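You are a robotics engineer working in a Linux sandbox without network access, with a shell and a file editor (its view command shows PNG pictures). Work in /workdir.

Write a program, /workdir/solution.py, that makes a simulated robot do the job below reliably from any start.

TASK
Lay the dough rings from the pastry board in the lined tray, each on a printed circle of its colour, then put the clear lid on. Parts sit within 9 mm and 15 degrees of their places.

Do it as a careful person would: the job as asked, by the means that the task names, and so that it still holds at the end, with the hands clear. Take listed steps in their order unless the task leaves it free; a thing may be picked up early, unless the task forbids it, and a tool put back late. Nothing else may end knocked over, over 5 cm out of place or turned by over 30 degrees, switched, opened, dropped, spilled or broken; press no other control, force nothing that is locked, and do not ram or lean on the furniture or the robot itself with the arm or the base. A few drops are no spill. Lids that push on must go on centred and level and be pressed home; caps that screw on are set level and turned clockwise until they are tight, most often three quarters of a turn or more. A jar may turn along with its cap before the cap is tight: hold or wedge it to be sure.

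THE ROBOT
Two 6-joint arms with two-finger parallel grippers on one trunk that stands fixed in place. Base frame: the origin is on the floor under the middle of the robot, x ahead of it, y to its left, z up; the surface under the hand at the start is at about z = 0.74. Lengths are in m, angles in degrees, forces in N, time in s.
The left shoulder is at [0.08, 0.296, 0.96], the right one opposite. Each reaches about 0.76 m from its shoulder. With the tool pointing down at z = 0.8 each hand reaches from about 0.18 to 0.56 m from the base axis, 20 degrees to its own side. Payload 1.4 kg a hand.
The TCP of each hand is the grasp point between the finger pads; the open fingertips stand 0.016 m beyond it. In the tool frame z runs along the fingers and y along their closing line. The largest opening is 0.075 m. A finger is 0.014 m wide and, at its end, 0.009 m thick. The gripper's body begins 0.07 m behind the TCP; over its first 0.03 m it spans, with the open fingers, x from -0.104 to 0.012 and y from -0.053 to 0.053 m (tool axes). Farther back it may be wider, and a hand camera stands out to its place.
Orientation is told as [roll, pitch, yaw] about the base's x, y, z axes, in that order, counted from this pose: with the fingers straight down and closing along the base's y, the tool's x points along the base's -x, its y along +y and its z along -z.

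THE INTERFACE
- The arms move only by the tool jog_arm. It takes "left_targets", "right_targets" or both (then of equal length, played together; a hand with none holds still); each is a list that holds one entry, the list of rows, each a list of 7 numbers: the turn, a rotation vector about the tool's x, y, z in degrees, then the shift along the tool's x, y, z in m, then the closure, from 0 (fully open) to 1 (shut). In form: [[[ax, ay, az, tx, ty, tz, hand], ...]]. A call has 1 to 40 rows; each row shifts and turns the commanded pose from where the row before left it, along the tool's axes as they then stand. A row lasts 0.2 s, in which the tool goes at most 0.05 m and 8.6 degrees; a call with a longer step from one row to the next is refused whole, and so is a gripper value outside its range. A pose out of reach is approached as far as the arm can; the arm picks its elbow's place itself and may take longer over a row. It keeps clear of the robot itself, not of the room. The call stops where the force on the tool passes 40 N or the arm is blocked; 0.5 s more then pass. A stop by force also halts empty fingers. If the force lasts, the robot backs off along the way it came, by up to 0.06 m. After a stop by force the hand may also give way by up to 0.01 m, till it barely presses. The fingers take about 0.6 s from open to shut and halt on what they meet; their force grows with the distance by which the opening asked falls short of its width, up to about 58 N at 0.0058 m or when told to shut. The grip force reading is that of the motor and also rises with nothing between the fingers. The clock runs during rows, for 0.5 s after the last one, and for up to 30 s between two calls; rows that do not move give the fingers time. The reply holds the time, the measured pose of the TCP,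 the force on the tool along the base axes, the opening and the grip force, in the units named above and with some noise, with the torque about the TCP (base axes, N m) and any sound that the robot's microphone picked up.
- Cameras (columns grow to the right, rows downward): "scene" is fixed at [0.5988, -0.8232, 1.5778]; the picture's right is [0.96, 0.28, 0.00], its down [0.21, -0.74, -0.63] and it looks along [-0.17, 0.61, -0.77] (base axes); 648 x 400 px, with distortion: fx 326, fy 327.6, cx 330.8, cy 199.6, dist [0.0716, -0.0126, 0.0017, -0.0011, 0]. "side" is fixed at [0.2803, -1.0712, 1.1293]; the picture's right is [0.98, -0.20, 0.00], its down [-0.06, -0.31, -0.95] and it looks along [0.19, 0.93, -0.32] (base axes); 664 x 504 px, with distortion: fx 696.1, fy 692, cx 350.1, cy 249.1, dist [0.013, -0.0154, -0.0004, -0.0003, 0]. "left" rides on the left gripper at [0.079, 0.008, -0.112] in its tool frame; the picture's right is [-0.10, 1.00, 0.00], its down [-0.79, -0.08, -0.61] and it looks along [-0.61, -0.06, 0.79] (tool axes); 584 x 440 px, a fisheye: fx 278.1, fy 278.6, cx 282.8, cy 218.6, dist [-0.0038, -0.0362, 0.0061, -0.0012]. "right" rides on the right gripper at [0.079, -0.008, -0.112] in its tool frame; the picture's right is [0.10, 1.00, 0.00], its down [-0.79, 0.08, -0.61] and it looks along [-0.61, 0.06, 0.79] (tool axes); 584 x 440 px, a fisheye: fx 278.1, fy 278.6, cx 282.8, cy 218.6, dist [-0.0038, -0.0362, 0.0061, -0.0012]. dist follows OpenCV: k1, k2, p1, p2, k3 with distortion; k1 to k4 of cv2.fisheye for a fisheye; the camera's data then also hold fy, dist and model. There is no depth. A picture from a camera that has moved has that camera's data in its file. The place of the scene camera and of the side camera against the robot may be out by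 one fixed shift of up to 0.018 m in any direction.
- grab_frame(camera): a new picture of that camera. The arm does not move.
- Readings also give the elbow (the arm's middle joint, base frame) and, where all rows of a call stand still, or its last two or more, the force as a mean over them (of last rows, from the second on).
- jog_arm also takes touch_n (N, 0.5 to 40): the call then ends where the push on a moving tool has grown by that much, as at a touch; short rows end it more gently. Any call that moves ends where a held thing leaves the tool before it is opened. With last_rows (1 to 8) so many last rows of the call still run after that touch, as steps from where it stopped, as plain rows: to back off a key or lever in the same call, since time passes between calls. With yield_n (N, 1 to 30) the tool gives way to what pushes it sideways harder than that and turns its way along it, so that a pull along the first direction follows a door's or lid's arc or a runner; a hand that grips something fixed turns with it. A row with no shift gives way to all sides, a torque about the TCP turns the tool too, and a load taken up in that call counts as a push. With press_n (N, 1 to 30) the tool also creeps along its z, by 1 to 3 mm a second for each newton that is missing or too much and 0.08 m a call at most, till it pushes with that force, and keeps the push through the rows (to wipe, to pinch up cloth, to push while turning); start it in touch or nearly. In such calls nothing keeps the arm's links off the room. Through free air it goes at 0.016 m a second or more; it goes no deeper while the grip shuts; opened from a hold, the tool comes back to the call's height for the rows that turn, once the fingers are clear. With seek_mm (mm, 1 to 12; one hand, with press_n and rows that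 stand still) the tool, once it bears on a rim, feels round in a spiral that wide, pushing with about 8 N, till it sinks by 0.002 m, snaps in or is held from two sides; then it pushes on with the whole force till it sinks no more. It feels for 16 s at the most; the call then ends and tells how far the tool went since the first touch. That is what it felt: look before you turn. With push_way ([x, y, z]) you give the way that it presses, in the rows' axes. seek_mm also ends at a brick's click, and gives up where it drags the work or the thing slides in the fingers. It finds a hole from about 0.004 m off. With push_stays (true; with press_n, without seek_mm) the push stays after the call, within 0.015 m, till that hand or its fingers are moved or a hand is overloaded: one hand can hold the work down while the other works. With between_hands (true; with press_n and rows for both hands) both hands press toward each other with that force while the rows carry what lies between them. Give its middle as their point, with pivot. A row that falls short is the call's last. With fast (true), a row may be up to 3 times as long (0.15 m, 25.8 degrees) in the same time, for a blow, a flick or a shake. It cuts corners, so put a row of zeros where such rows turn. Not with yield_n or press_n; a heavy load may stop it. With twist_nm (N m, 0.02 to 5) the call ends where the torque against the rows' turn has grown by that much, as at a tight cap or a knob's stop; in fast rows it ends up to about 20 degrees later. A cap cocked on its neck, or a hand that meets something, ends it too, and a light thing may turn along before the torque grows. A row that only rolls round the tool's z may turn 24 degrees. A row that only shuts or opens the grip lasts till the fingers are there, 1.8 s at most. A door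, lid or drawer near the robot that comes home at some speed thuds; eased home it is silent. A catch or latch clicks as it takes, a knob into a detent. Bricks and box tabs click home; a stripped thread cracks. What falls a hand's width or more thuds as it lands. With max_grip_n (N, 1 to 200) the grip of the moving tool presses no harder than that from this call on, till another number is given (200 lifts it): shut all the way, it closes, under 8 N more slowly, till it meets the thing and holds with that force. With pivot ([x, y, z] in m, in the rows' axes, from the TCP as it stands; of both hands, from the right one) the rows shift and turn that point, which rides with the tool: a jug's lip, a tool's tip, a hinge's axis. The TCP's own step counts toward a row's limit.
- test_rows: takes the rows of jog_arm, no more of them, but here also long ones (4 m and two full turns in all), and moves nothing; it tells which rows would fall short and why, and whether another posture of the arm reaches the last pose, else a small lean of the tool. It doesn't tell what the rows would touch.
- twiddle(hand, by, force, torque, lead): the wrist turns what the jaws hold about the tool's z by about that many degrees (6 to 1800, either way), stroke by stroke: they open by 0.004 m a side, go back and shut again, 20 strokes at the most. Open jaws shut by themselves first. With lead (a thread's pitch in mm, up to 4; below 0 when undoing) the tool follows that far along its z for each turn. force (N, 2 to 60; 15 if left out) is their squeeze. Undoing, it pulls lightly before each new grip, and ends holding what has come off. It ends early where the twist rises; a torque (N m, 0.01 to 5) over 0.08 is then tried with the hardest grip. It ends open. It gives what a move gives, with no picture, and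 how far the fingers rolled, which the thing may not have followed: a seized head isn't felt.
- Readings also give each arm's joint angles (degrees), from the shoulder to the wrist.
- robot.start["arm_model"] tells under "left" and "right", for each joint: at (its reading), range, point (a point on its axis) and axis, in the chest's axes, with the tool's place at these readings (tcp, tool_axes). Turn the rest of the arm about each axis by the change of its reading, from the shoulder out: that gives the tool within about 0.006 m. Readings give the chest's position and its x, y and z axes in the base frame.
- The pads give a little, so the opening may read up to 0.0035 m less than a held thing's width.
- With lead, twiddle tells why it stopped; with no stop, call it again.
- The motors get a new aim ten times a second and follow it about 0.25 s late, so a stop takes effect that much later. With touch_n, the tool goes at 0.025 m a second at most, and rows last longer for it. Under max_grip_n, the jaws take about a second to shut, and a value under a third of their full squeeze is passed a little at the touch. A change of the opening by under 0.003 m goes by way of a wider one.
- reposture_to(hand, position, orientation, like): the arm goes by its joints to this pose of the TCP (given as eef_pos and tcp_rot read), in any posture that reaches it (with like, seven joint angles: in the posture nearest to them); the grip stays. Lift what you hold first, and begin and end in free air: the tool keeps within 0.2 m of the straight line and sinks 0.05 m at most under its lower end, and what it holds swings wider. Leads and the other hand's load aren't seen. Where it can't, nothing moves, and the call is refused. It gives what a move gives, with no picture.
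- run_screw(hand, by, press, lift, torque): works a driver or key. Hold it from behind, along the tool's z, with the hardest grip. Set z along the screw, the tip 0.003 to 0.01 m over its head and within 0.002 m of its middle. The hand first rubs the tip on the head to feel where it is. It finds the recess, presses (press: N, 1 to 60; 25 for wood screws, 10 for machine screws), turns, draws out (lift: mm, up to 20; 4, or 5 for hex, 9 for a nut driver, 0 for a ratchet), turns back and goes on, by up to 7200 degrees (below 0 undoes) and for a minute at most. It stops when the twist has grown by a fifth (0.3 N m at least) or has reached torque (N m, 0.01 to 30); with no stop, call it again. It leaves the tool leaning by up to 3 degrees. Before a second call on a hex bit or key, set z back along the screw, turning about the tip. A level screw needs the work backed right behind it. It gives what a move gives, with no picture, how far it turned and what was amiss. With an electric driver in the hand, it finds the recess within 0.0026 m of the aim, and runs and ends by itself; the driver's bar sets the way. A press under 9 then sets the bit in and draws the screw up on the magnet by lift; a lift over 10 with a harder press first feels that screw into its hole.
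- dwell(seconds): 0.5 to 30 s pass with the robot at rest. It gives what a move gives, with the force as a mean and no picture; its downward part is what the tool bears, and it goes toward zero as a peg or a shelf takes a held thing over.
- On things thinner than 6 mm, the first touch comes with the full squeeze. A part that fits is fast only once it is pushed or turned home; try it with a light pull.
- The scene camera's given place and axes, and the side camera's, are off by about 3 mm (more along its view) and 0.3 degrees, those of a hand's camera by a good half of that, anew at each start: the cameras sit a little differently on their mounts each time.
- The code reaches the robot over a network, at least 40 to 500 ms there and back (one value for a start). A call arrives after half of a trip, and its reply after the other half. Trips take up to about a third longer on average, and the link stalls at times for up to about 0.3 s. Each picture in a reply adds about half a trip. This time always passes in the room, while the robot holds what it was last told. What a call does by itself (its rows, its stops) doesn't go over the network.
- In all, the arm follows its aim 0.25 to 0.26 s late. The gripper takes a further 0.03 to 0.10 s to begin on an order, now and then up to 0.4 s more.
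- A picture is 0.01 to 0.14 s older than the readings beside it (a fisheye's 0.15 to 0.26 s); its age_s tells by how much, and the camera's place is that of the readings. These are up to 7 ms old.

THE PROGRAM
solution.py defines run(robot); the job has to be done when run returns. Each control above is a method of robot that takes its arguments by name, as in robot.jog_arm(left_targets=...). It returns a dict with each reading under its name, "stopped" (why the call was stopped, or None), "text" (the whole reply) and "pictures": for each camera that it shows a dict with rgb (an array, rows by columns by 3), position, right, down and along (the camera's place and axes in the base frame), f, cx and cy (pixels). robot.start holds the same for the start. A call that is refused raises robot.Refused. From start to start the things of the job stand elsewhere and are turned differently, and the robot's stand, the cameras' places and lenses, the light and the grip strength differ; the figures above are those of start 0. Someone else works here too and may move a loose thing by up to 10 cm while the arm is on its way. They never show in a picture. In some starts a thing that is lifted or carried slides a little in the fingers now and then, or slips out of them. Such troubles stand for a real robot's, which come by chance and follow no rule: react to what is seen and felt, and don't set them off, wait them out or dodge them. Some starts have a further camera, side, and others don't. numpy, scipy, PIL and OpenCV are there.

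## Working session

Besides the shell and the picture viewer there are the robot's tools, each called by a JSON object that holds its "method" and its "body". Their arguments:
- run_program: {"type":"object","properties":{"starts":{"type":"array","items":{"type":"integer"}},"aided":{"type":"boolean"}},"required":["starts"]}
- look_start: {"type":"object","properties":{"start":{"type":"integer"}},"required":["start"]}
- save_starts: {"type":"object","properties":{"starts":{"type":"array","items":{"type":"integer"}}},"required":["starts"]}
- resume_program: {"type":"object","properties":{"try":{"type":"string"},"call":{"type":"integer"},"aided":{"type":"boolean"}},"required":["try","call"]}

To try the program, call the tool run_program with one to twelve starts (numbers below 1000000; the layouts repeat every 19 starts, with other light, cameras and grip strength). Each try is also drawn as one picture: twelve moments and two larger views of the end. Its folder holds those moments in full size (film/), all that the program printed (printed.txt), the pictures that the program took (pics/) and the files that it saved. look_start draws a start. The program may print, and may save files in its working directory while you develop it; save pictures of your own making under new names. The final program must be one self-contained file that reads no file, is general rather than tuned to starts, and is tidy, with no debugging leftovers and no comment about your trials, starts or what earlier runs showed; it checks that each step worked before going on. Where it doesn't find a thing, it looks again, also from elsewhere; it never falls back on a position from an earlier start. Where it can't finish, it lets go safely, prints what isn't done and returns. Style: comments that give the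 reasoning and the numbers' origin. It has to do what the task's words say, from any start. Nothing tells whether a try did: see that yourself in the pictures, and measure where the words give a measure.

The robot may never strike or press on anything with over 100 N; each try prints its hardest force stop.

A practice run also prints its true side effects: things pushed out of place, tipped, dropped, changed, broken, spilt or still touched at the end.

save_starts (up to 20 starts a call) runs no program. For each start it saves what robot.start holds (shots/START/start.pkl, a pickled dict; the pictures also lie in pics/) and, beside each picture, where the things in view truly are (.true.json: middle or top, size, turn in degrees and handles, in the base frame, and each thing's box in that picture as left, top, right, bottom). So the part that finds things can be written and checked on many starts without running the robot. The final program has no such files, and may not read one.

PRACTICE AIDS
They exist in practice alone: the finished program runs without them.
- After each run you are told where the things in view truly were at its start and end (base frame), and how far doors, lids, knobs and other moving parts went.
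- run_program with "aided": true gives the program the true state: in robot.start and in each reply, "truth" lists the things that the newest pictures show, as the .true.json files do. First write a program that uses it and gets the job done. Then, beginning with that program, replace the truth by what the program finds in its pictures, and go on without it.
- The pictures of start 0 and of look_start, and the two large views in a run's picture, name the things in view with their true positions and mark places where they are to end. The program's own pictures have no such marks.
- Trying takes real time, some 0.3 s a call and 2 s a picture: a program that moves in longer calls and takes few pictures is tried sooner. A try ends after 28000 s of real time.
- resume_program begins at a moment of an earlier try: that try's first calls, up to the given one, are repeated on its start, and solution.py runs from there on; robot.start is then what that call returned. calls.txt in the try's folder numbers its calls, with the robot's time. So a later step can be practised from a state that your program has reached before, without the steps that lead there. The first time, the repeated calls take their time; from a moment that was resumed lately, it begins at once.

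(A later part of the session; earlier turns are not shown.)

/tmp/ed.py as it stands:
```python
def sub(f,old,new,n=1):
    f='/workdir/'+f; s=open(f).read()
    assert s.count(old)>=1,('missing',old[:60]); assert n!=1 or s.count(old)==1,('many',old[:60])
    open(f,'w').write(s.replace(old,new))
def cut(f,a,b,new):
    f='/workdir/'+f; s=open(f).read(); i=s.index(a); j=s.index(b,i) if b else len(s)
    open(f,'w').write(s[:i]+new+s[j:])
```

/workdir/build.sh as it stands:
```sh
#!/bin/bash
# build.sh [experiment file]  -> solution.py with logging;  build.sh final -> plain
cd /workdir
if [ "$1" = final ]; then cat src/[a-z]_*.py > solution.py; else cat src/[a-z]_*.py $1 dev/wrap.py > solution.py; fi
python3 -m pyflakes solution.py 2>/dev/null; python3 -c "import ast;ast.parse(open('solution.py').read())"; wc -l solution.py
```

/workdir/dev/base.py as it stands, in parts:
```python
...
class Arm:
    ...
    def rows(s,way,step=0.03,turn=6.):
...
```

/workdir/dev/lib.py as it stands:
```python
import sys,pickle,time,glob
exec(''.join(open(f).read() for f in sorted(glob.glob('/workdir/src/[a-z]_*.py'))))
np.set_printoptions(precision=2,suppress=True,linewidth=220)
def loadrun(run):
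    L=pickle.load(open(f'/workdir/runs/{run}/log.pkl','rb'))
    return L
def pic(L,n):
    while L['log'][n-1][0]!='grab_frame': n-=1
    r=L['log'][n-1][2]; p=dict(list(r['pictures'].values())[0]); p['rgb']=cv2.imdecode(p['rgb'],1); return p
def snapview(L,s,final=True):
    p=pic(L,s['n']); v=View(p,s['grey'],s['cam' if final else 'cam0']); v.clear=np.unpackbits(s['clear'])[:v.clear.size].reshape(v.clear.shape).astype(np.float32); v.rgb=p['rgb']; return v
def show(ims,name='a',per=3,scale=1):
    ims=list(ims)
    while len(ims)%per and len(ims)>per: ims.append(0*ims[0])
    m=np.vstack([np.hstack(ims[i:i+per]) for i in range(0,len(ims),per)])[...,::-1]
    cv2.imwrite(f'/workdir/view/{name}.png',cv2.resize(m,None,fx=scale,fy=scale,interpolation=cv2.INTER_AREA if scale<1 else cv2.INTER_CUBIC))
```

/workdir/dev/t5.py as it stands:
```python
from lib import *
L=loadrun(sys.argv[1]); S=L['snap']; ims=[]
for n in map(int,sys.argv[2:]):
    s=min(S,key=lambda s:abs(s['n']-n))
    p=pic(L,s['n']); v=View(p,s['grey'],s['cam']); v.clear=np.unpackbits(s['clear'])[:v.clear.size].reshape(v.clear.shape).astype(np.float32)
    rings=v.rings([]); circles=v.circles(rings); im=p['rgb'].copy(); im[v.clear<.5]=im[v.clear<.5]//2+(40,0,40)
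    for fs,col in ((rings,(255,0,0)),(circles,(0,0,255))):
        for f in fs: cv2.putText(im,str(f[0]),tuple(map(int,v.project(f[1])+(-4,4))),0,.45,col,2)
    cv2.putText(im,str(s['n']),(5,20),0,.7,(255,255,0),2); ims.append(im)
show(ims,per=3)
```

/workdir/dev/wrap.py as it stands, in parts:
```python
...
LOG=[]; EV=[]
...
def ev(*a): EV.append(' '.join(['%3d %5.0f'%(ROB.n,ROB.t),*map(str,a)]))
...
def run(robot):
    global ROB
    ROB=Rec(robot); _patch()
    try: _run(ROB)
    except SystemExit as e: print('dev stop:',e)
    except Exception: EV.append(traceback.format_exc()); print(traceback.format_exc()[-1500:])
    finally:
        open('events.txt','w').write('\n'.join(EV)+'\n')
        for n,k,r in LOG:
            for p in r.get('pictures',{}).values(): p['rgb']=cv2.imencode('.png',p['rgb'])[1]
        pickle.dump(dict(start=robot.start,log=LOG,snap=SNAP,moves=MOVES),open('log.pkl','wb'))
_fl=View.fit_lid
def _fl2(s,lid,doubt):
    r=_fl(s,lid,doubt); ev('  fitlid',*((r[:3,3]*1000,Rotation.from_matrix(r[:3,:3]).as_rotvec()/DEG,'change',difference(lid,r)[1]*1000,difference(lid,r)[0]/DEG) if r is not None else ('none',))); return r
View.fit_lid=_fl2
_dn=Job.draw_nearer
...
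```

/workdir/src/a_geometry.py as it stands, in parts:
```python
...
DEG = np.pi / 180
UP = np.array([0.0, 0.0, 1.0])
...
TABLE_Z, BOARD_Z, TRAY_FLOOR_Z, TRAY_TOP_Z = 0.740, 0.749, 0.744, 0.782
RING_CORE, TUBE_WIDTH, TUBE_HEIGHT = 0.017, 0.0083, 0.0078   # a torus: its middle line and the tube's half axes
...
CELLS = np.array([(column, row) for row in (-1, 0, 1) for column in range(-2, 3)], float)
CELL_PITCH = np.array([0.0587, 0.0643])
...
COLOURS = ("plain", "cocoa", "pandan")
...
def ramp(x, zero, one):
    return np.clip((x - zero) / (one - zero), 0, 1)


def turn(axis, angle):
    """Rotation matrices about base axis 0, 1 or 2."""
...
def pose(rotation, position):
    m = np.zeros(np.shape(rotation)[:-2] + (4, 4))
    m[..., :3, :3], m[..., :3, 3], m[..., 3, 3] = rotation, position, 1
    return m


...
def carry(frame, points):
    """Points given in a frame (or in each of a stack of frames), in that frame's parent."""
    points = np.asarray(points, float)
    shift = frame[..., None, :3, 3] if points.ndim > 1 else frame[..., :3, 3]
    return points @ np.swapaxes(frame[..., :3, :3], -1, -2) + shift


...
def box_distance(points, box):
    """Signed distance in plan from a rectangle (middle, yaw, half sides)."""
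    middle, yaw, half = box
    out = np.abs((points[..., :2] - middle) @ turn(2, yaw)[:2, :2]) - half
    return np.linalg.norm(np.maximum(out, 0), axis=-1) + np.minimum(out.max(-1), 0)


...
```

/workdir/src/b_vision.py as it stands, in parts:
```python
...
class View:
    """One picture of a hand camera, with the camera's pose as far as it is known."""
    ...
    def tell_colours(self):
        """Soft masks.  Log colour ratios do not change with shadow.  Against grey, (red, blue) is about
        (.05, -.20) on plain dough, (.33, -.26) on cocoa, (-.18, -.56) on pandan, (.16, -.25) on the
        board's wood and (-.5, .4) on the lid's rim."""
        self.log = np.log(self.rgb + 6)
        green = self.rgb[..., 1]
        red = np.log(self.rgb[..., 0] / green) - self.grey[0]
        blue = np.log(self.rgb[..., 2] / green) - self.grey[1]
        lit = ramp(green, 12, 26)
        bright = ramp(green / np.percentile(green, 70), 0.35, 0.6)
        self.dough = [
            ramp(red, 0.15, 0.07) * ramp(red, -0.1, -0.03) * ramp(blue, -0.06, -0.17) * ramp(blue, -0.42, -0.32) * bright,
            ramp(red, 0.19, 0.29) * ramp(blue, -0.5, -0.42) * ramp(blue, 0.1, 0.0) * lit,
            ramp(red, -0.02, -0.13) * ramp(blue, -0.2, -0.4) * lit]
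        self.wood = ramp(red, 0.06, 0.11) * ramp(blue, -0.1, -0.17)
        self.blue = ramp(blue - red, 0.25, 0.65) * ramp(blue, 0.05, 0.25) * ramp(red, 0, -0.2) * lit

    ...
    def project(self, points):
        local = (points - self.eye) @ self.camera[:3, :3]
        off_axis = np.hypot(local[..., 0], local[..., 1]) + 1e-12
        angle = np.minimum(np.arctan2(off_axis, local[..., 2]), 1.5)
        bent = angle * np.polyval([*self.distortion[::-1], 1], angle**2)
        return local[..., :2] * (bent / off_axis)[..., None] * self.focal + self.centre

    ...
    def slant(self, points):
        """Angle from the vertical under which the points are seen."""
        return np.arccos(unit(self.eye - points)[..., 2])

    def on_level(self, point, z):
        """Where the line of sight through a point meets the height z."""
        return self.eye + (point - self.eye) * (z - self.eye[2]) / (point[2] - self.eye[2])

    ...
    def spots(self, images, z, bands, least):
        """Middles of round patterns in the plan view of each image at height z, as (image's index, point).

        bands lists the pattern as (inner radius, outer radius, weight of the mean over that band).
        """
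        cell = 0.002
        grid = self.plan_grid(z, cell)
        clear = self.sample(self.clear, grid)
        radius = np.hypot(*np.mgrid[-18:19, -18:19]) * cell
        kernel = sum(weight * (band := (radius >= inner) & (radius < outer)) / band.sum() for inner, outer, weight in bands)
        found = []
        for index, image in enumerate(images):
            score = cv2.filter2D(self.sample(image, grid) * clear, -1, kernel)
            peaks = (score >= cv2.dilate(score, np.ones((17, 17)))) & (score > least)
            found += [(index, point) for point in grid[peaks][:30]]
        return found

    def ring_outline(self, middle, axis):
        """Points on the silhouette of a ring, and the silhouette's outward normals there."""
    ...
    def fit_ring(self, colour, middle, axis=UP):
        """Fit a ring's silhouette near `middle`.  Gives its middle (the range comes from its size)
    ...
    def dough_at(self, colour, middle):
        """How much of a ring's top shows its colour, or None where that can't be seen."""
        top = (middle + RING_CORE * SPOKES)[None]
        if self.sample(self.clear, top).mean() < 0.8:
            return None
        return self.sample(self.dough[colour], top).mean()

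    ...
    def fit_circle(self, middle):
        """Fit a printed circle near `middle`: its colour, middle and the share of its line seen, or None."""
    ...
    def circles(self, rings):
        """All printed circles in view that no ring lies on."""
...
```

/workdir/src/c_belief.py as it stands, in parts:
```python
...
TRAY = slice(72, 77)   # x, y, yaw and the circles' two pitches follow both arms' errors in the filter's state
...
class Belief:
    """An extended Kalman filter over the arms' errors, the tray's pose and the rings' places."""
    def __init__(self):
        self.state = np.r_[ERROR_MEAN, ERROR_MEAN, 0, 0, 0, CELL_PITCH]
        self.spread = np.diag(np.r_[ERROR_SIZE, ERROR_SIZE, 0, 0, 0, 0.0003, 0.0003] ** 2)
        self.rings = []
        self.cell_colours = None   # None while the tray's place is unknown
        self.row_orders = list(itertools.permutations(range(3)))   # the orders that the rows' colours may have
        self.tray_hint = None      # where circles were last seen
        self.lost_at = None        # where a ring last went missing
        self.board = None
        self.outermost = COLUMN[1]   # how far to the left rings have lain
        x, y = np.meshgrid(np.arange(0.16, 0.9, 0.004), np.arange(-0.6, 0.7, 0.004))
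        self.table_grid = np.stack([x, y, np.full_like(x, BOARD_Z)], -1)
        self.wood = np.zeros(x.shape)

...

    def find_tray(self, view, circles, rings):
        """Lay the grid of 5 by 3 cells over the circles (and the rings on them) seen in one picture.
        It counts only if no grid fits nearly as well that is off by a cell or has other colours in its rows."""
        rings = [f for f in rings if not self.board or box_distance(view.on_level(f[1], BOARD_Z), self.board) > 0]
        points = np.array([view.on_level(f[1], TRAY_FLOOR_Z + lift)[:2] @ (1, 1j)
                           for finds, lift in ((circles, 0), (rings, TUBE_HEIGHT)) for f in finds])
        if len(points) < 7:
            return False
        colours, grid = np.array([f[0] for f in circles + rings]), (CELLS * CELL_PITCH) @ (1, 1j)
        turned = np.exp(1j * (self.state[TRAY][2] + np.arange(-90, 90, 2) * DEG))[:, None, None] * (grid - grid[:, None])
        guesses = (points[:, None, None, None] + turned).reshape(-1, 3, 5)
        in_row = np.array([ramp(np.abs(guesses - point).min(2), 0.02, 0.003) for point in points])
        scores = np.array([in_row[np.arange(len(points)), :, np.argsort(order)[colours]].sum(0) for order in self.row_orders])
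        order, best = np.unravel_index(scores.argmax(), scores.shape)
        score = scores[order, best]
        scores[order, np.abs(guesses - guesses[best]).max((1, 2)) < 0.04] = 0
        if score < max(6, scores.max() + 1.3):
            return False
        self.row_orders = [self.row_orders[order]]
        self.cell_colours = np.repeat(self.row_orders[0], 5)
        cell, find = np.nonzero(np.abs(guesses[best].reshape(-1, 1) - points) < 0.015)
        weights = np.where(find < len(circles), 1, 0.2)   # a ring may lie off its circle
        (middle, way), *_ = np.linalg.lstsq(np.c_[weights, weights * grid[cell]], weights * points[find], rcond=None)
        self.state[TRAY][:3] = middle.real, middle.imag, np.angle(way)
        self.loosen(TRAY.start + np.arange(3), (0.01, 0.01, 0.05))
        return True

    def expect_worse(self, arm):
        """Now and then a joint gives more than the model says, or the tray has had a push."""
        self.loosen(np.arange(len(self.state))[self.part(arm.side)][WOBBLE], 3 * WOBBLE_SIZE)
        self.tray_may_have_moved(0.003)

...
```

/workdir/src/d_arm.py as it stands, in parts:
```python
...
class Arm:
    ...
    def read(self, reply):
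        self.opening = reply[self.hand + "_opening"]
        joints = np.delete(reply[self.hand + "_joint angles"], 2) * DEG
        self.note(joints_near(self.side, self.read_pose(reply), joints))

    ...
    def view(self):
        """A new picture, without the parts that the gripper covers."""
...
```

View /workdir/view/a.png

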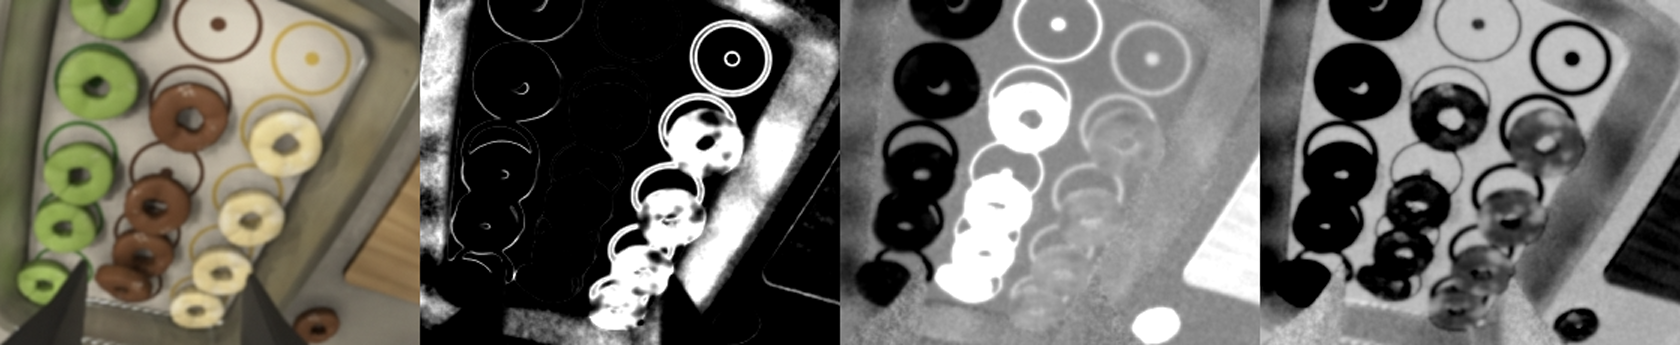

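```bash
cd /workdir/dev; export OMP_NUM_THREADS=1
cat > t7.py <<'E'
from lib import *
old=View.tell_colours
def variant(lo,hi,op,b0=-.06,b1=-.17,k=31):
    def f(s):
        old(s); green=s.rgb[...,1]
        red=np.log(s.rgb[...,0]/green)-s.grey[0]; blue=np.log(s.rgb[...,2]/green)-s.grey[1]
        hue=ramp(red,.15,.07)*ramp(red,-.1,-.03)*ramp(blue,b0,b1)*ramp(blue,-.42,-.32)*ramp(green/np.percentile(green,70),.35,.6)
        if op: hue=cv2.morphologyEx(hue,cv2.MORPH_OPEN,np.ones((op,op)))
        peak=cv2.dilate(green*ramp(hue,.2,.6),np.ones((k,k)))+1
        s.dough[0]=hue*ramp(green/peak,lo,hi)
    return f
V={'old':old,'op':variant(0,.01,3),'a':variant(.45,.62,3),'b':variant(.52,.7,3),'c':variant(.6,.76,3),'b2':variant(.52,.7,3,-.05,-.13)}
res={k:[] for k in V}
for run in sys.argv[1:]:
    L=loadrun(run); S=L['snap']
    for i in list(range(11,len(S)-1))[::max(1,len(S)//28)]:
        s=S[i]; p=pic(L,s['n']); v=View(p,s['grey'],s['cam']); v.clear=np.unpackbits(s['clear'])[:v.clear.size].reshape(v.clear.shape).astype(np.float32)
        R=[q for c,q in S[i+1]['rings'] if c==0 and v.slant(q)<62*DEG and v.dough_at(0,q) is not None]
        for k,f in V.items():
            f(v)
            for q in R:
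                fit=v.fit_ring(0,q); intray=np.linalg.norm(s['cells']-q,axis=1).min()<.03
                res[k].append((intray,fit[1],*(v.project(fit[0])-v.project(q))*np.linalg.norm(q-v.eye)/v.focal[0]*1000,np.linalg.norm(fit[0]-v.eye)/np.linalg.norm(q-v.eye)) if fit else (intray,0,0,0,0))
for k,r in res.items():
    r=np.array(r); o=k.ljust(4)
    for t in (0,1):
        a=r[r[:,0]==t]; g=a[a[:,1]>.4]; o+=' | n %d >.4 %.2f >.55 %.2f share %.2f off %s sd %s range %.3f'%(len(a),len(g)/len(a),(a[:,1]>.55).mean(),g[:,1].mean(),g[:,2:4].mean(0),g[:,2:4].std(0),np.median(g[:,4]))
    print(o)
E
(timeout 570 python3 t7.py 010_start50 010_start45 010_start48 010_start38 > /tmp/p1.txt &  timeout 570 python3 t7.py 011_start0 011_start1 011_start3 011_start5 011_start8 011_start9 > /tmp/p2.txt; wait); cat /tmp/p1.txt /tmp/p2.txt
```

```text
old  | n 53 >.4 0.89 >.55 0.81 share 0.81 off [0.08 0.03] sd [0.36 0.32] range 0.965 | n 139 >.4 0.35 >.55 0.07 share 0.50 off [ 0.24 -0.11] sd [1.01 1.24] range 0.959
op   | n 53 >.4 0.87 >.55 0.81 share 0.80 off [ 0.07 -0.01] sd [0.35 0.35] range 0.964 | n 139 >.4 0.50 >.55 0.17 share 0.53 off [0.18 0.29] sd [1.42 1.55] range 0.964
a    | n 53 >.4 0.89 >.55 0.77 share 0.77 off [0.14 0.69] sd [0.86 0.38] range 0.981 | n 139 >.4 0.72 >.55 0.48 share 0.60 off [0.07 1.5 ] sd [1.94 1.81] range 0.989
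b    | n 53 >.4 0.89 >.55 0.83 share 0.76 off [0.25 1.08] sd [1.   0.42] range 1.001 | n 139 >.4 0.73 >.55 0.54 share 0.64 off [0.01 1.74] sd [2.06 1.84] range 1.010
c    | n 53 >.4 0.89 >.55 0.79 share 0.74 off [0.28 1.37] sd [1.1  0.52] range 1.021 | n 139 >.4 0.72 >.55 0.58 share 0.65 off [0.04 1.78] sd [2.22 1.87] range 1.034
b2   | n 53 >.4 0.89 >.55 0.83 share 0.81 off [0.24 1.16] sd [0.99 0.6 ] range 0.998 | n 139 >.4 0.76 >.55 0.60 share 0.67 off [0.21 1.77] sd [2.12 1.8 ] range 1.009
old  | n 166 >.4 0.98 >.55 0.93 share 0.79 off [0.04 0.01] sd [0.28 0.22] range 0.962 | n 36 >.4 0.56 >.55 0.14 share 0.51 off [0.02 0.08] sd [0.28 0.56] range 0.958
op   | n 166 >.4 0.99 >.55 0.93 share 0.77 off [ 0.02 -0.02] sd [0.29 0.23] range 0.962 | n 36 >.4 0.69 >.55 0.25 share 0.54 off [0.04 0.56] sd [0.46 0.71] range 0.959
a    | n 166 >.4 0.99 >.55 0.90 share 0.74 off [0.08 0.65] sd [0.78 0.53] range 0.981 | n 36 >.4 0.83 >.55 0.58 share 0.64 off [0.42 1.49] sd [1.07 1.11] range 1.001
b    | n 166 >.4 0.97 >.55 0.87 share 0.72 off [0.09 1.01] sd [0.95 0.67] range 0.995 | n 36 >.4 0.81 >.55 0.64 share 0.66 off [0.44 1.73] sd [1.13 1.17] range 1.026
c    | n 166 >.4 0.96 >.55 0.81 share 0.69 off [0.11 1.29] sd [1.08 0.75] range 1.013 | n 36 >.4 0.81 >.55 0.58 share 0.64 off [0.26 2.02] sd [1.26 1.02] range 1.053
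b2   | n 166 >.4 0.98 >.55 0.94 share 0.77 off [0.16 1.05] sd [0.93 0.71] range 0.995 | n 36 >.4 0.86 >.55 0.58 share 0.70 off [0.49 1.68] sd [1.14 1.23] range 1.020
```

```bash
cd /workdir/dev; export OMP_NUM_THREADS=1
cat > t8.py <<'E'
from lib import *
src=open('t7.py').read(); exec(src[src.index('old='):src.index('V={')])
f=variant(.52,.7,3,-.05,-.13); tiles=[]; rng=np.random.default_rng(1)
for run in sys.argv[1:]:
    L=loadrun(run); S=L['snap']; cand=[]
    for i in rng.permutation(np.arange(11,len(S)-1))[:40]:
        s=S[i]; p=pic(L,s['n']); v=View(p,s['grey'],s['cam']); v.clear=np.unpackbits(s['clear'])[:v.clear.size].reshape(v.clear.shape).astype(np.float32)
        R=[q for c,q in S[i+1]['rings'] if c==0 and v.slant(q)<62*DEG and v.dough_at(0,q) is not None and np.linalg.norm(s['cells']-q,axis=1).min()<.03]
        if not R: continue
        q=R[rng.integers(len(R))]; f(v); fit=v.fit_ring(0,q); c=v.project(q); r=.042*v.focal[0]/np.linalg.norm(q-v.eye); k=70/r
        M=np.array([[k,0,70-k*c[0]],[0,k,70-k*c[1]]]); a=cv2.warpAffine(p['rgb'],M,(140,140),flags=cv2.INTER_CUBIC); b=np.repeat((cv2.warpAffine(v.dough[0],M,(140,140))*255).astype(np.uint8)[...,None],3,2)
        if fit:
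            for u in v.project(v.ring_outline(fit[0],UP)[0])[::2]@M[:,:2].T+M[:,2]: cv2.circle(a,tuple(map(int,u.round())),1,(255,0,0),-1)
        cv2.putText(b,'%.2f'%fit[1] if fit else 'none',(2,14),0,.5,(255,0,0),2); cand.append(np.hstack([a,b]))
        if len(cand)==6: break
    tiles+=cand
show(tiles,per=6)
E
python3 t8.py 010_start50 010_start45 010_start48 010_start38 011_start9
```

```text
(no output)
```

View /workdir/view/a.png

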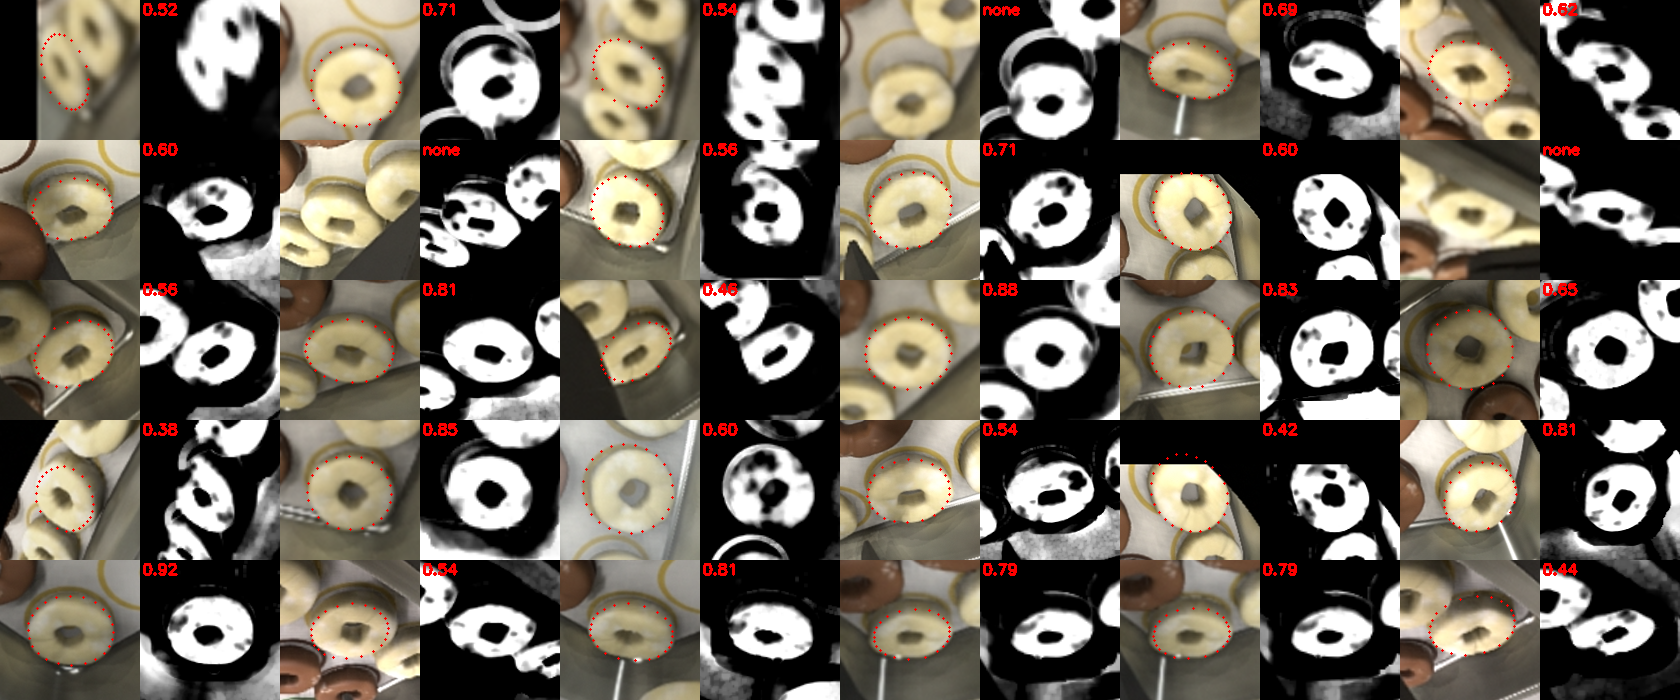

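```bash
cd /workdir && python3 - <<'E'
exec(open('/tmp/ed.py').read())
cut('src/b_vision.py','        bright = ramp(green / np.percentile','            ramp(red, 0.19, 0.29)','''        plain = ramp(red, 0.15, 0.07) * ramp(red, -0.1, -0.03) * ramp(blue, -0.05, -0.13) * ramp(blue, -0.42, -0.32)
        # The blurred edges of yellow print have that hue too, but are thin; so have a ring's shadow
        # and its mirror image in the tray's wall, but these are half as bright as the ring beside them.
        plain = cv2.morphologyEx(plain * ramp(green / np.percentile(green, 70), 0.35, 0.6), cv2.MORPH_OPEN, np.ones((3, 3)))
        brightest = cv2.dilate(green * ramp(plain, 0.2, 0.6), np.ones((31, 31))) + 1
        self.dough = [
            plain * ramp(green / brightest, 0.52, 0.7),
''')
cut('src/c_belief.py','    def find_tray','        turned = np.exp','''    def find_tray(self, view, circles, rings):
        """Lay the grid of 5 by 3 cells over the circles (and the rings on them) seen in the last four pictures.
        It counts only if no grid fits nearly as well that is off by a cell or has other colours in its rows."""
        rings = [f for f in rings if not self.board or box_distance(view.on_level(f[1], BOARD_Z), self.board) > 0]
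        # Each as (place in plan, colour, weight, age); a ring weighs little, as it may lie off its circle.
        new = [(view.on_level(f[1], TRAY_FLOOR_Z + lift)[:2] @ (1, 1j), f[0], weight, 0)
               for finds, lift, weight in ((circles, 0, 1), (rings, TUBE_HEIGHT, 0.2)) for f in finds]
        self.sightings = new + [(*old[:3], old[3] + 1) for old in self.sightings
                                if old[3] < 3 and all(abs(old[0] - sighting[0]) > 0.035 for sighting in new)]
        if len(new) < 5:
            return False
        points, colours, weights, _ = map(np.array, zip(*self.sightings))
        grid = (CELLS * CELL_PITCH) @ (1, 1j)
''')
sub('src/c_belief.py','''        guesses = (points[:, None, None, None] + turned)''','''        guesses = (points[:len(new), None, None, None] + turned)''')
sub('src/c_belief.py','''        self.row_orders = [self.row_orders[order]]
''','''        self.row_orders, self.sightings = [self.row_orders[order]], []
''')
sub('src/c_belief.py','''        weights = np.where(find < len(circles), 1, 0.2)   # a ring may lie off its circle
        (middle, way), *_ = np.linalg.lstsq(np.c_[weights, weights * grid[cell]], weights * points[find], rcond=None)
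''','''        rows = np.c_[np.ones(len(cell)), grid[cell]] * weights[find, None]
        (middle, way), *_ = np.linalg.lstsq(rows, (points * weights)[find], rcond=None)
''')
sub('src/c_belief.py','''        self.tray_hint = None ''','''        self.sightings = []        # circles and rings seen while the tray is sought
        self.tray_hint = None ''')
E
cd dev; export OMP_NUM_THREADS=1
cat > t4.py <<'E'
from lib import *
src=open('/workdir/src/c_belief.py').read(); i=src.index('    def find_tray'); j=src.index('    def expect_worse')
import textwrap; exec(textwrap.dedent(src[i:j]).replace("    if score < max","    print('[%.1f %.1f]'%(score,scores.max()),end='')\n    if score < max")); Belief.find_tray=find_tray
def go(run,a,b,known=False):
    L=loadrun(run); S=L['snap']; B=Belief(); print(run,end=' ')
    if known: B.row_orders=[(2,1,0)]
    for s in S:
        if not a<=s['n']<=b: continue
        v=View(pic(L,s['n']),s['grey'],s['cam0']); v.clear=np.unpackbits(s['clear'])[:v.clear.size].reshape(v.clear.shape).astype(np.float32)
        rings=v.rings([]); circles=v.circles(rings); print(' ',s['n'],(len(rings),len(circles)),end='')
        B.board=s['board'] if known else None
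        if B.find_tray(v,circles,rings): print(' FOUND',B.state[TRAY][:3]*1000,B.row_orders,'later',S[min(20,len(S)-1)]['cells'].mean(0)*1000,end=''); break
    print()
for r in '010_start38 010_start45 010_start48 010_start50 011_start0 011_start1 011_start3 011_start5 011_start8 011_start9'.split(): go(r,0,34)
go('010_start50',651,690,True)
L=loadrun('010_start50'); s=[s for s in L['snap'] if s['n']==653][0]; v=View(pic(L,653),s['grey'],s['cam'])
lines = np.minimum(cv2.morphologyEx(v.log[..., 2], cv2.MORPH_BLACKHAT, np.ones((11, 11))), 0.3)
for _,p in v.spots([lines], TRAY_FLOOR_Z, ((0.024, 0.028, 1), (0.009, 0.02, -1)), 0.04):
    if v.slant(p)<40*DEG: print(v.project(p),v.fit_circle(p))
E
python3 t4.py
```

```text
010_start38   5 (9, 8)[8.0 8.0]  7 (10, 10)[11.7 10.0] FOUND [ 454.41 -204.39   10.62] [(2, 1, 0)] later [ 456.94 -202.81  744.  ]
010_start45   5 (8, 7)[6.9 6.9]  7 (12, 9)[10.0 9.0]  9 (5, 11)[10.7 10.7]  11 (12, 12)[12.1 11.4]  13 (9, 8)[11.2 10.2]  18 (9, 2)[10.7 10.1]  20 (10, 0)[2.7 2.7]  22 (7, 0)[2.7 2.5]  24 (11, 1)[2.7 2.7]  26 (7, 2)[3.1 3.0]  28 (6, 15)[15.0 12.0] FOUND [ 505.07 -197.23   13.42] [(2, 1, 0)] later [ 503.07 -196.87  744.  ]
010_start48   5 (10, 12)[11.6 10.9]  7 (9, 11)[11.0 10.0]  9 (2, 3)[9.3 8.5]  11 (12, 7)[8.7 8.2]  13 (8, 10)[11.2 10.0]  18 (7, 12)[12.0 9.0] FOUND [ 369.2  -149.3   -16.56] [(2, 1, 0)] later [ 367.46 -141.55  744.  ]
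010_start50   5 (3, 2)[2.0 2.0]  7 (8, 9)[9.0 9.0]  9 (8, 15)[14.7 12.0] FOUND [ 594.09 -204.67  -53.79] [(2, 1, 0)] later [ 585.61 -226.89  744.  ]
011_start0   5 (9, 10)[10.0 9.0]  7 (10, 14)[14.7 11.7] FOUND [ 449.24 -202.51   24.67] [(2, 1, 0)] later [ 452.18 -207.84  744.  ]
011_start1   5 (9, 12)[11.5 9.8] FOUND [ 408.32 -190.77  -17.24] [(2, 1, 0)] later [ 420.57 -196.43  744.  ]
011_start3   5 (7, 8)[7.9 7.9]  7 (7, 13)[12.4 10.3] FOUND [ 520.03 -176.08   22.26] [(2, 1, 0)] later [ 499.42 -193.57  744.  ]
011_start5   5 (7, 3)[3.0 3.0]  7 (10, 8)[7.7 7.7]  9 (7, 10)[9.3 9.3]  11 (12, 12)[11.9 11.0]  13 (11, 7)[9.2 8.5]  18 (9, 1)[4.7 4.7]  20 (10, 0)[3.4 3.2]  22 (6, 0)[2.7 2.7]  24 (9, 0)[2.9 2.9]  26 (8, 0)[3.1 3.1]  28 (7, 7)[6.0 6.0]  30 (11, 0)[3.0 3.0]  33 (6, 3)[8.0 8.0]
011_start8   5 (5, 5)[5.0 5.0]  7 (8, 14)[13.9 11.0] FOUND [ 478.16 -193.33   -8.49] [(2, 1, 0)] later [ 453.64 -200.78  744.  ]
011_start9   5 (6, 5)[5.5 5.0]  7 (8, 14)[14.0 11.6] FOUND [ 470.83 -207.01  -33.79] [(2, 1, 0)] later [ 473.96 -215.55  744.  ]
010_start50   651 (15, 0)[7.9 7.9]  653 (12, 1)[7.9 7.6]  655 (14, 0)[8.1 7.6]  657 (10, 1)[8.6 7.6]  659 (13, 0)[8.7 7.7]  661 (13, 1)[8.2 7.4]  663 (5, 0)[8.0 7.3]  665 (9, 1)[8.4 7.4]  667 (13, 1)[8.6 7.7]  669 (6, 1)[8.4 7.6]  671 (5, 1)[8.1 7.4]  674 (6, 1)[8.4 7.7]  676 (1, 0)  678 (7, 0)[7.2 6.4]  680 (7, 1)[6.1 6.1]  682 (10, 1)[7.4 6.4]  684 (8, 2)[8.7 7.8]  689 (13, 1)[9.4 8.3]
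[106.77  75.93] None
[106.82  51.52] None
[108.54  16.52] None
[123.29  93.67] None
[123.4   74.25] None
[124.17  45.72] None
[141.32 -15.34] None
[139.94 106.02] None
[139.88  72.92] None
[141.32  56.82] None
```

```bash
cd /workdir && python3 - <<'E'
exec(open('/tmp/ed.py').read())
sub('src/b_vision.py','''            peaks = (score >= cv2.dilate(score, np.ones((17, 17)))) & (score > least)
            found += [(index, point) for point in grid[peaks][:30]]
''','''            peaks = (score >= cv2.dilate(score, np.ones((17, 17)))) & (score > least)
            found += [(index, point) for point in grid[peaks][np.argsort(-score[peaks])[:40]]]
''')
E
cd dev; export OMP_NUM_THREADS=1; python3 t4.py; python3 t5.py 011_start5 5 7 9 11 13 28
```

```text
010_start38   5 (9, 11)[11.0 10.0]  7 (10, 14)[14.8 11.8] FOUND [ 454.18 -205.46   26.35] [(2, 1, 0)] later [ 456.94 -202.81  744.  ]
010_start45   5 (8, 7)[6.9 6.9]  7 (12, 14)[13.9 11.9] FOUND [ 506.91 -210.52   55.55] [(2, 1, 0)] later [ 503.07 -196.87  744.  ]
010_start48   5 (10, 13)[12.3 10.9] FOUND [ 389.05 -136.41   -5.42] [(2, 1, 0)] later [ 367.46 -141.55  744.  ]
010_start50   5 (3, 2)[2.0 2.0]  7 (8, 9)[9.0 9.0]  9 (8, 15)[14.7 12.0] FOUND [ 594.09 -204.67  -53.79] [(2, 1, 0)] later [ 585.61 -226.89  744.  ]
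011_start0   5 (9, 10)[10.0 9.0]  7 (10, 14)[14.7 11.7] FOUND [ 449.24 -202.51   24.67] [(2, 1, 0)] later [ 452.18 -207.84  744.  ]
011_start1   5 (9, 12)[11.5 9.8] FOUND [ 408.32 -190.77  -17.24] [(2, 1, 0)] later [ 420.57 -196.43  744.  ]
011_start3   5 (7, 8)[7.9 7.9]  7 (7, 13)[12.4 10.3] FOUND [ 520.03 -176.08   22.26] [(2, 1, 0)] later [ 499.42 -193.57  744.  ]
011_start5   5 (7, 4)[3.9 3.9]  7 (10, 11)[10.1 10.1]  9 (7, 12)[11.4 10.9]  11 (12, 12)[11.9 11.0]  13 (11, 7)[9.2 8.5]  18 (9, 1)[4.7 4.7]  20 (10, 0)[3.4 3.2]  22 (6, 0)[2.7 2.7]  24 (9, 0)[2.9 2.9]  26 (8, 0)[3.1 3.1]  28 (7, 7)[6.0 6.0]  30 (11, 0)[3.0 3.0]  33 (6, 3)[8.0 8.0]
011_start8   5 (5, 9)[8.9 8.9]  7 (8, 14)[14.7 11.9] FOUND [ 478.04 -192.9    -5.08] [(2, 1, 0)] later [ 453.64 -200.78  744.  ]
011_start9   5 (6, 8)[8.5 8.0]  7 (8, 14)[14.0 11.6] FOUND [ 470.83 -207.01  -33.79] [(2, 1, 0)] later [ 473.96 -215.55  744.  ]
010_start50   651 (15, 1)[8.4 7.9]  653 (12, 2)[8.3 7.6]  655 (14, 1)[8.6 7.6]  657 (10, 2)[9.2 8.2]  659 (13, 0)[9.1 8.1]  661 (13, 2)[8.7 7.6]  663 (5, 0)[8.4 7.7]  665 (9, 2)[8.9 7.6]  667 (13, 2)[9.2 8.1]  669 (6, 1)[8.4 7.6]  671 (5, 1)[8.1 7.4]  674 (6, 1)[8.4 7.7]  676 (1, 0)  678 (7, 0)[7.2 6.4]  680 (7, 1)[6.1 6.1]  682 (10, 1)[7.4 6.4]  684 (8, 2)[8.7 7.8]  689 (13, 2)[9.3 8.2]
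[378.24  38.12] (0, array([ 0.47, -0.16,  0.74]), np.float64(0.9583333333333334))
[315.98  15.81] (1, array([ 0.47, -0.22,  0.74]), np.float64(0.7083333333333334))
[280.8  114.56] None
[382.27 140.08] None
[232.83  54.78] None
[334.81 128.41] None
[223.92 116.88] None
[222.26 101.19] (2, array([ 0.58, -0.29,  0.74]), np.float64(0.6041666666666666))
[215.9   77.23] None
[436.59  44.66] None
[419.3   79.97] None
[212.29 150.87] None
[308.85 149.82] None
[296.25  66.47] None
[251.81 138.77] None
[205.51 132.82] None
[265.44 100.27] None
[221.84  35.02] None
[334.76  57.81] None
[470.47  28.18] None
[290.07 144.56] None
```

View /workdir/view/a.png

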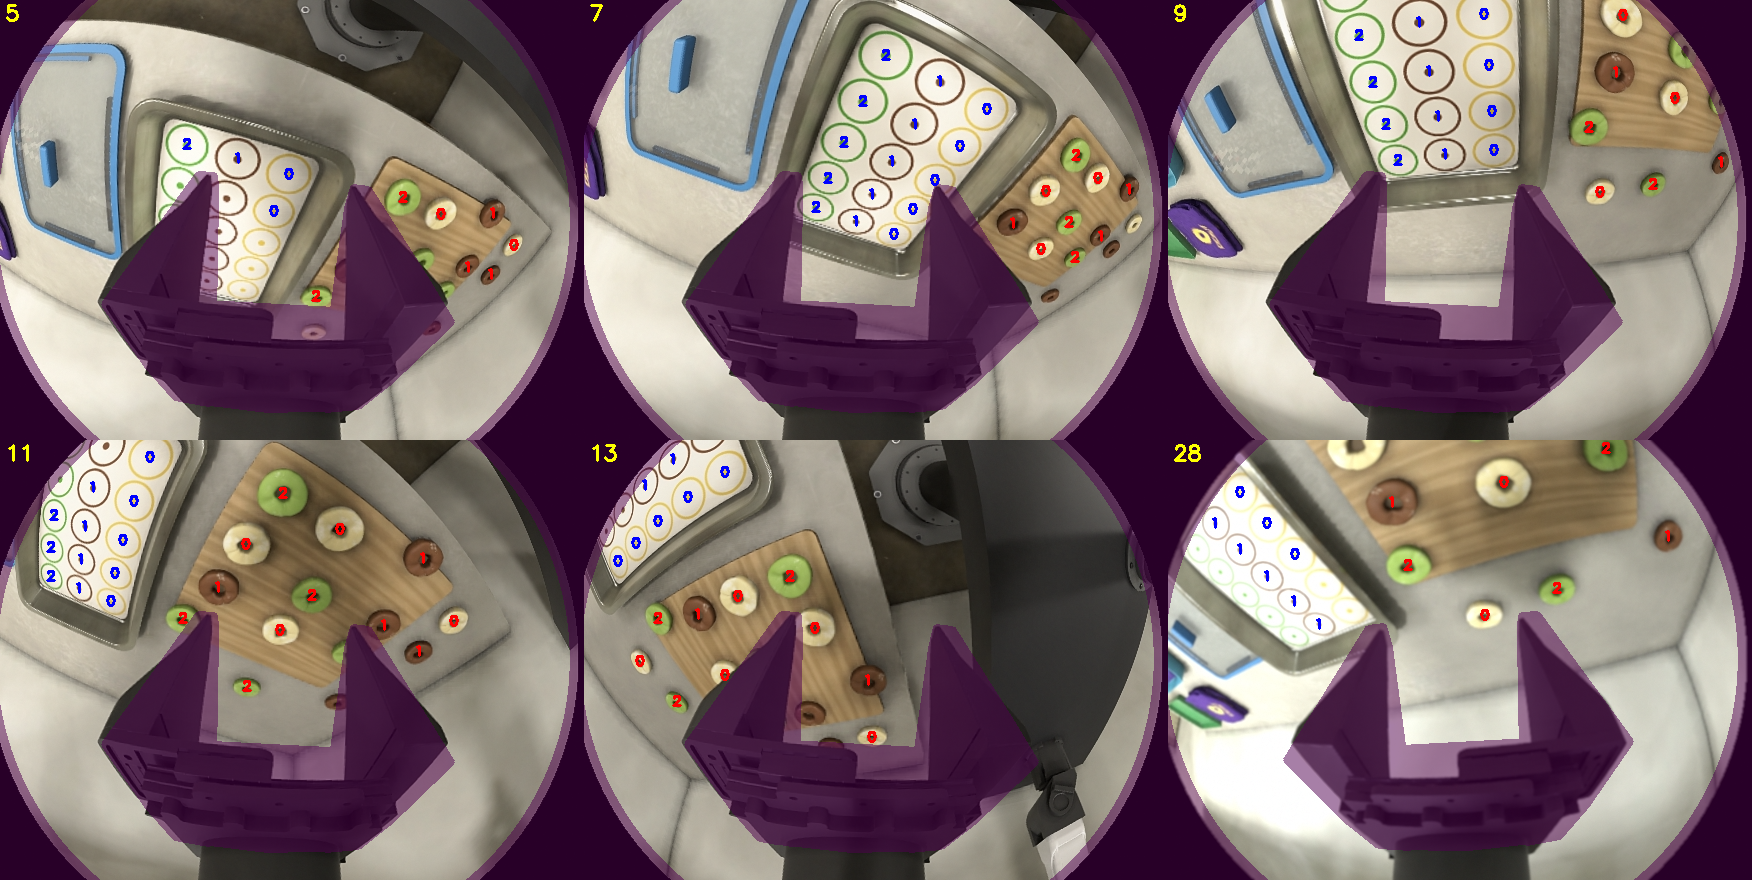

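```bash
cd /workdir && python3 - <<'E'
exec(open('/tmp/ed.py').read())
sub('src/c_belief.py','.min(2), 0.02, 0.003)','.min(2), 0.026, 0.004)')
sub('src/c_belief.py','scores.max() + 1.3','scores.max() + 1.2')
sub('dev/wrap.py','''    finally:
        open('events.txt''','''    finally:
        if ROB.truth:
            r=robot.grab_frame(camera='scene'); LOG.append(('grab_frame',{},r)); T=r['truth']; t=[t for t in T if 'tray' in t['name']][0]; t0=[t for t in robot.start['truth'] if 'tray' in t['name']][0]
            C=carry(pose(turn(2,(t['yaw']+90)*DEG),(*t['centre'][:2],.752)),np.c_[CELLS*CELL_PITCH,np.zeros(15)]); o=[]
            for g in T:
                if 'ring' in g['name']:
                    c=COLOURS.index(g['name'].split()[0]); d=(np.array(g['centre'])-C[(2-c)*5:(3-c)*5])*1000; k=np.linalg.norm(d,axis=1).argmin(); o.append(((2-c)*5+k,np.linalg.norm(d[k]),d[k].round().astype(int)))
            o.sort(key=lambda a:a[0]); ev('TRUE',*[f'{k}:{d}' for k,_,d in o]); print('TRUE n',len(o),'worst %.1f'%max(a[1] for a in o),'mean %.1f'%np.mean([a[1] for a in o]),'tray',((np.array(t['centre'])-t0['centre'])*1000)[:2])
        open('events.txt''')
E
cd dev; OMP_NUM_THREADS=1 python3 t4.py | grep 651; cd ..; ./build.sh
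```

```text
010_start50   651 (15, 1)[9.8 9.1]  653 (12, 2)[9.9 8.8]  655 (14, 1)[10.4 8.9] FOUND [ 593.58 -224.1   -21.1 ] [(2, 1, 0)] later [ 585.61 -226.89  744.  ]
1789 solution.py
```

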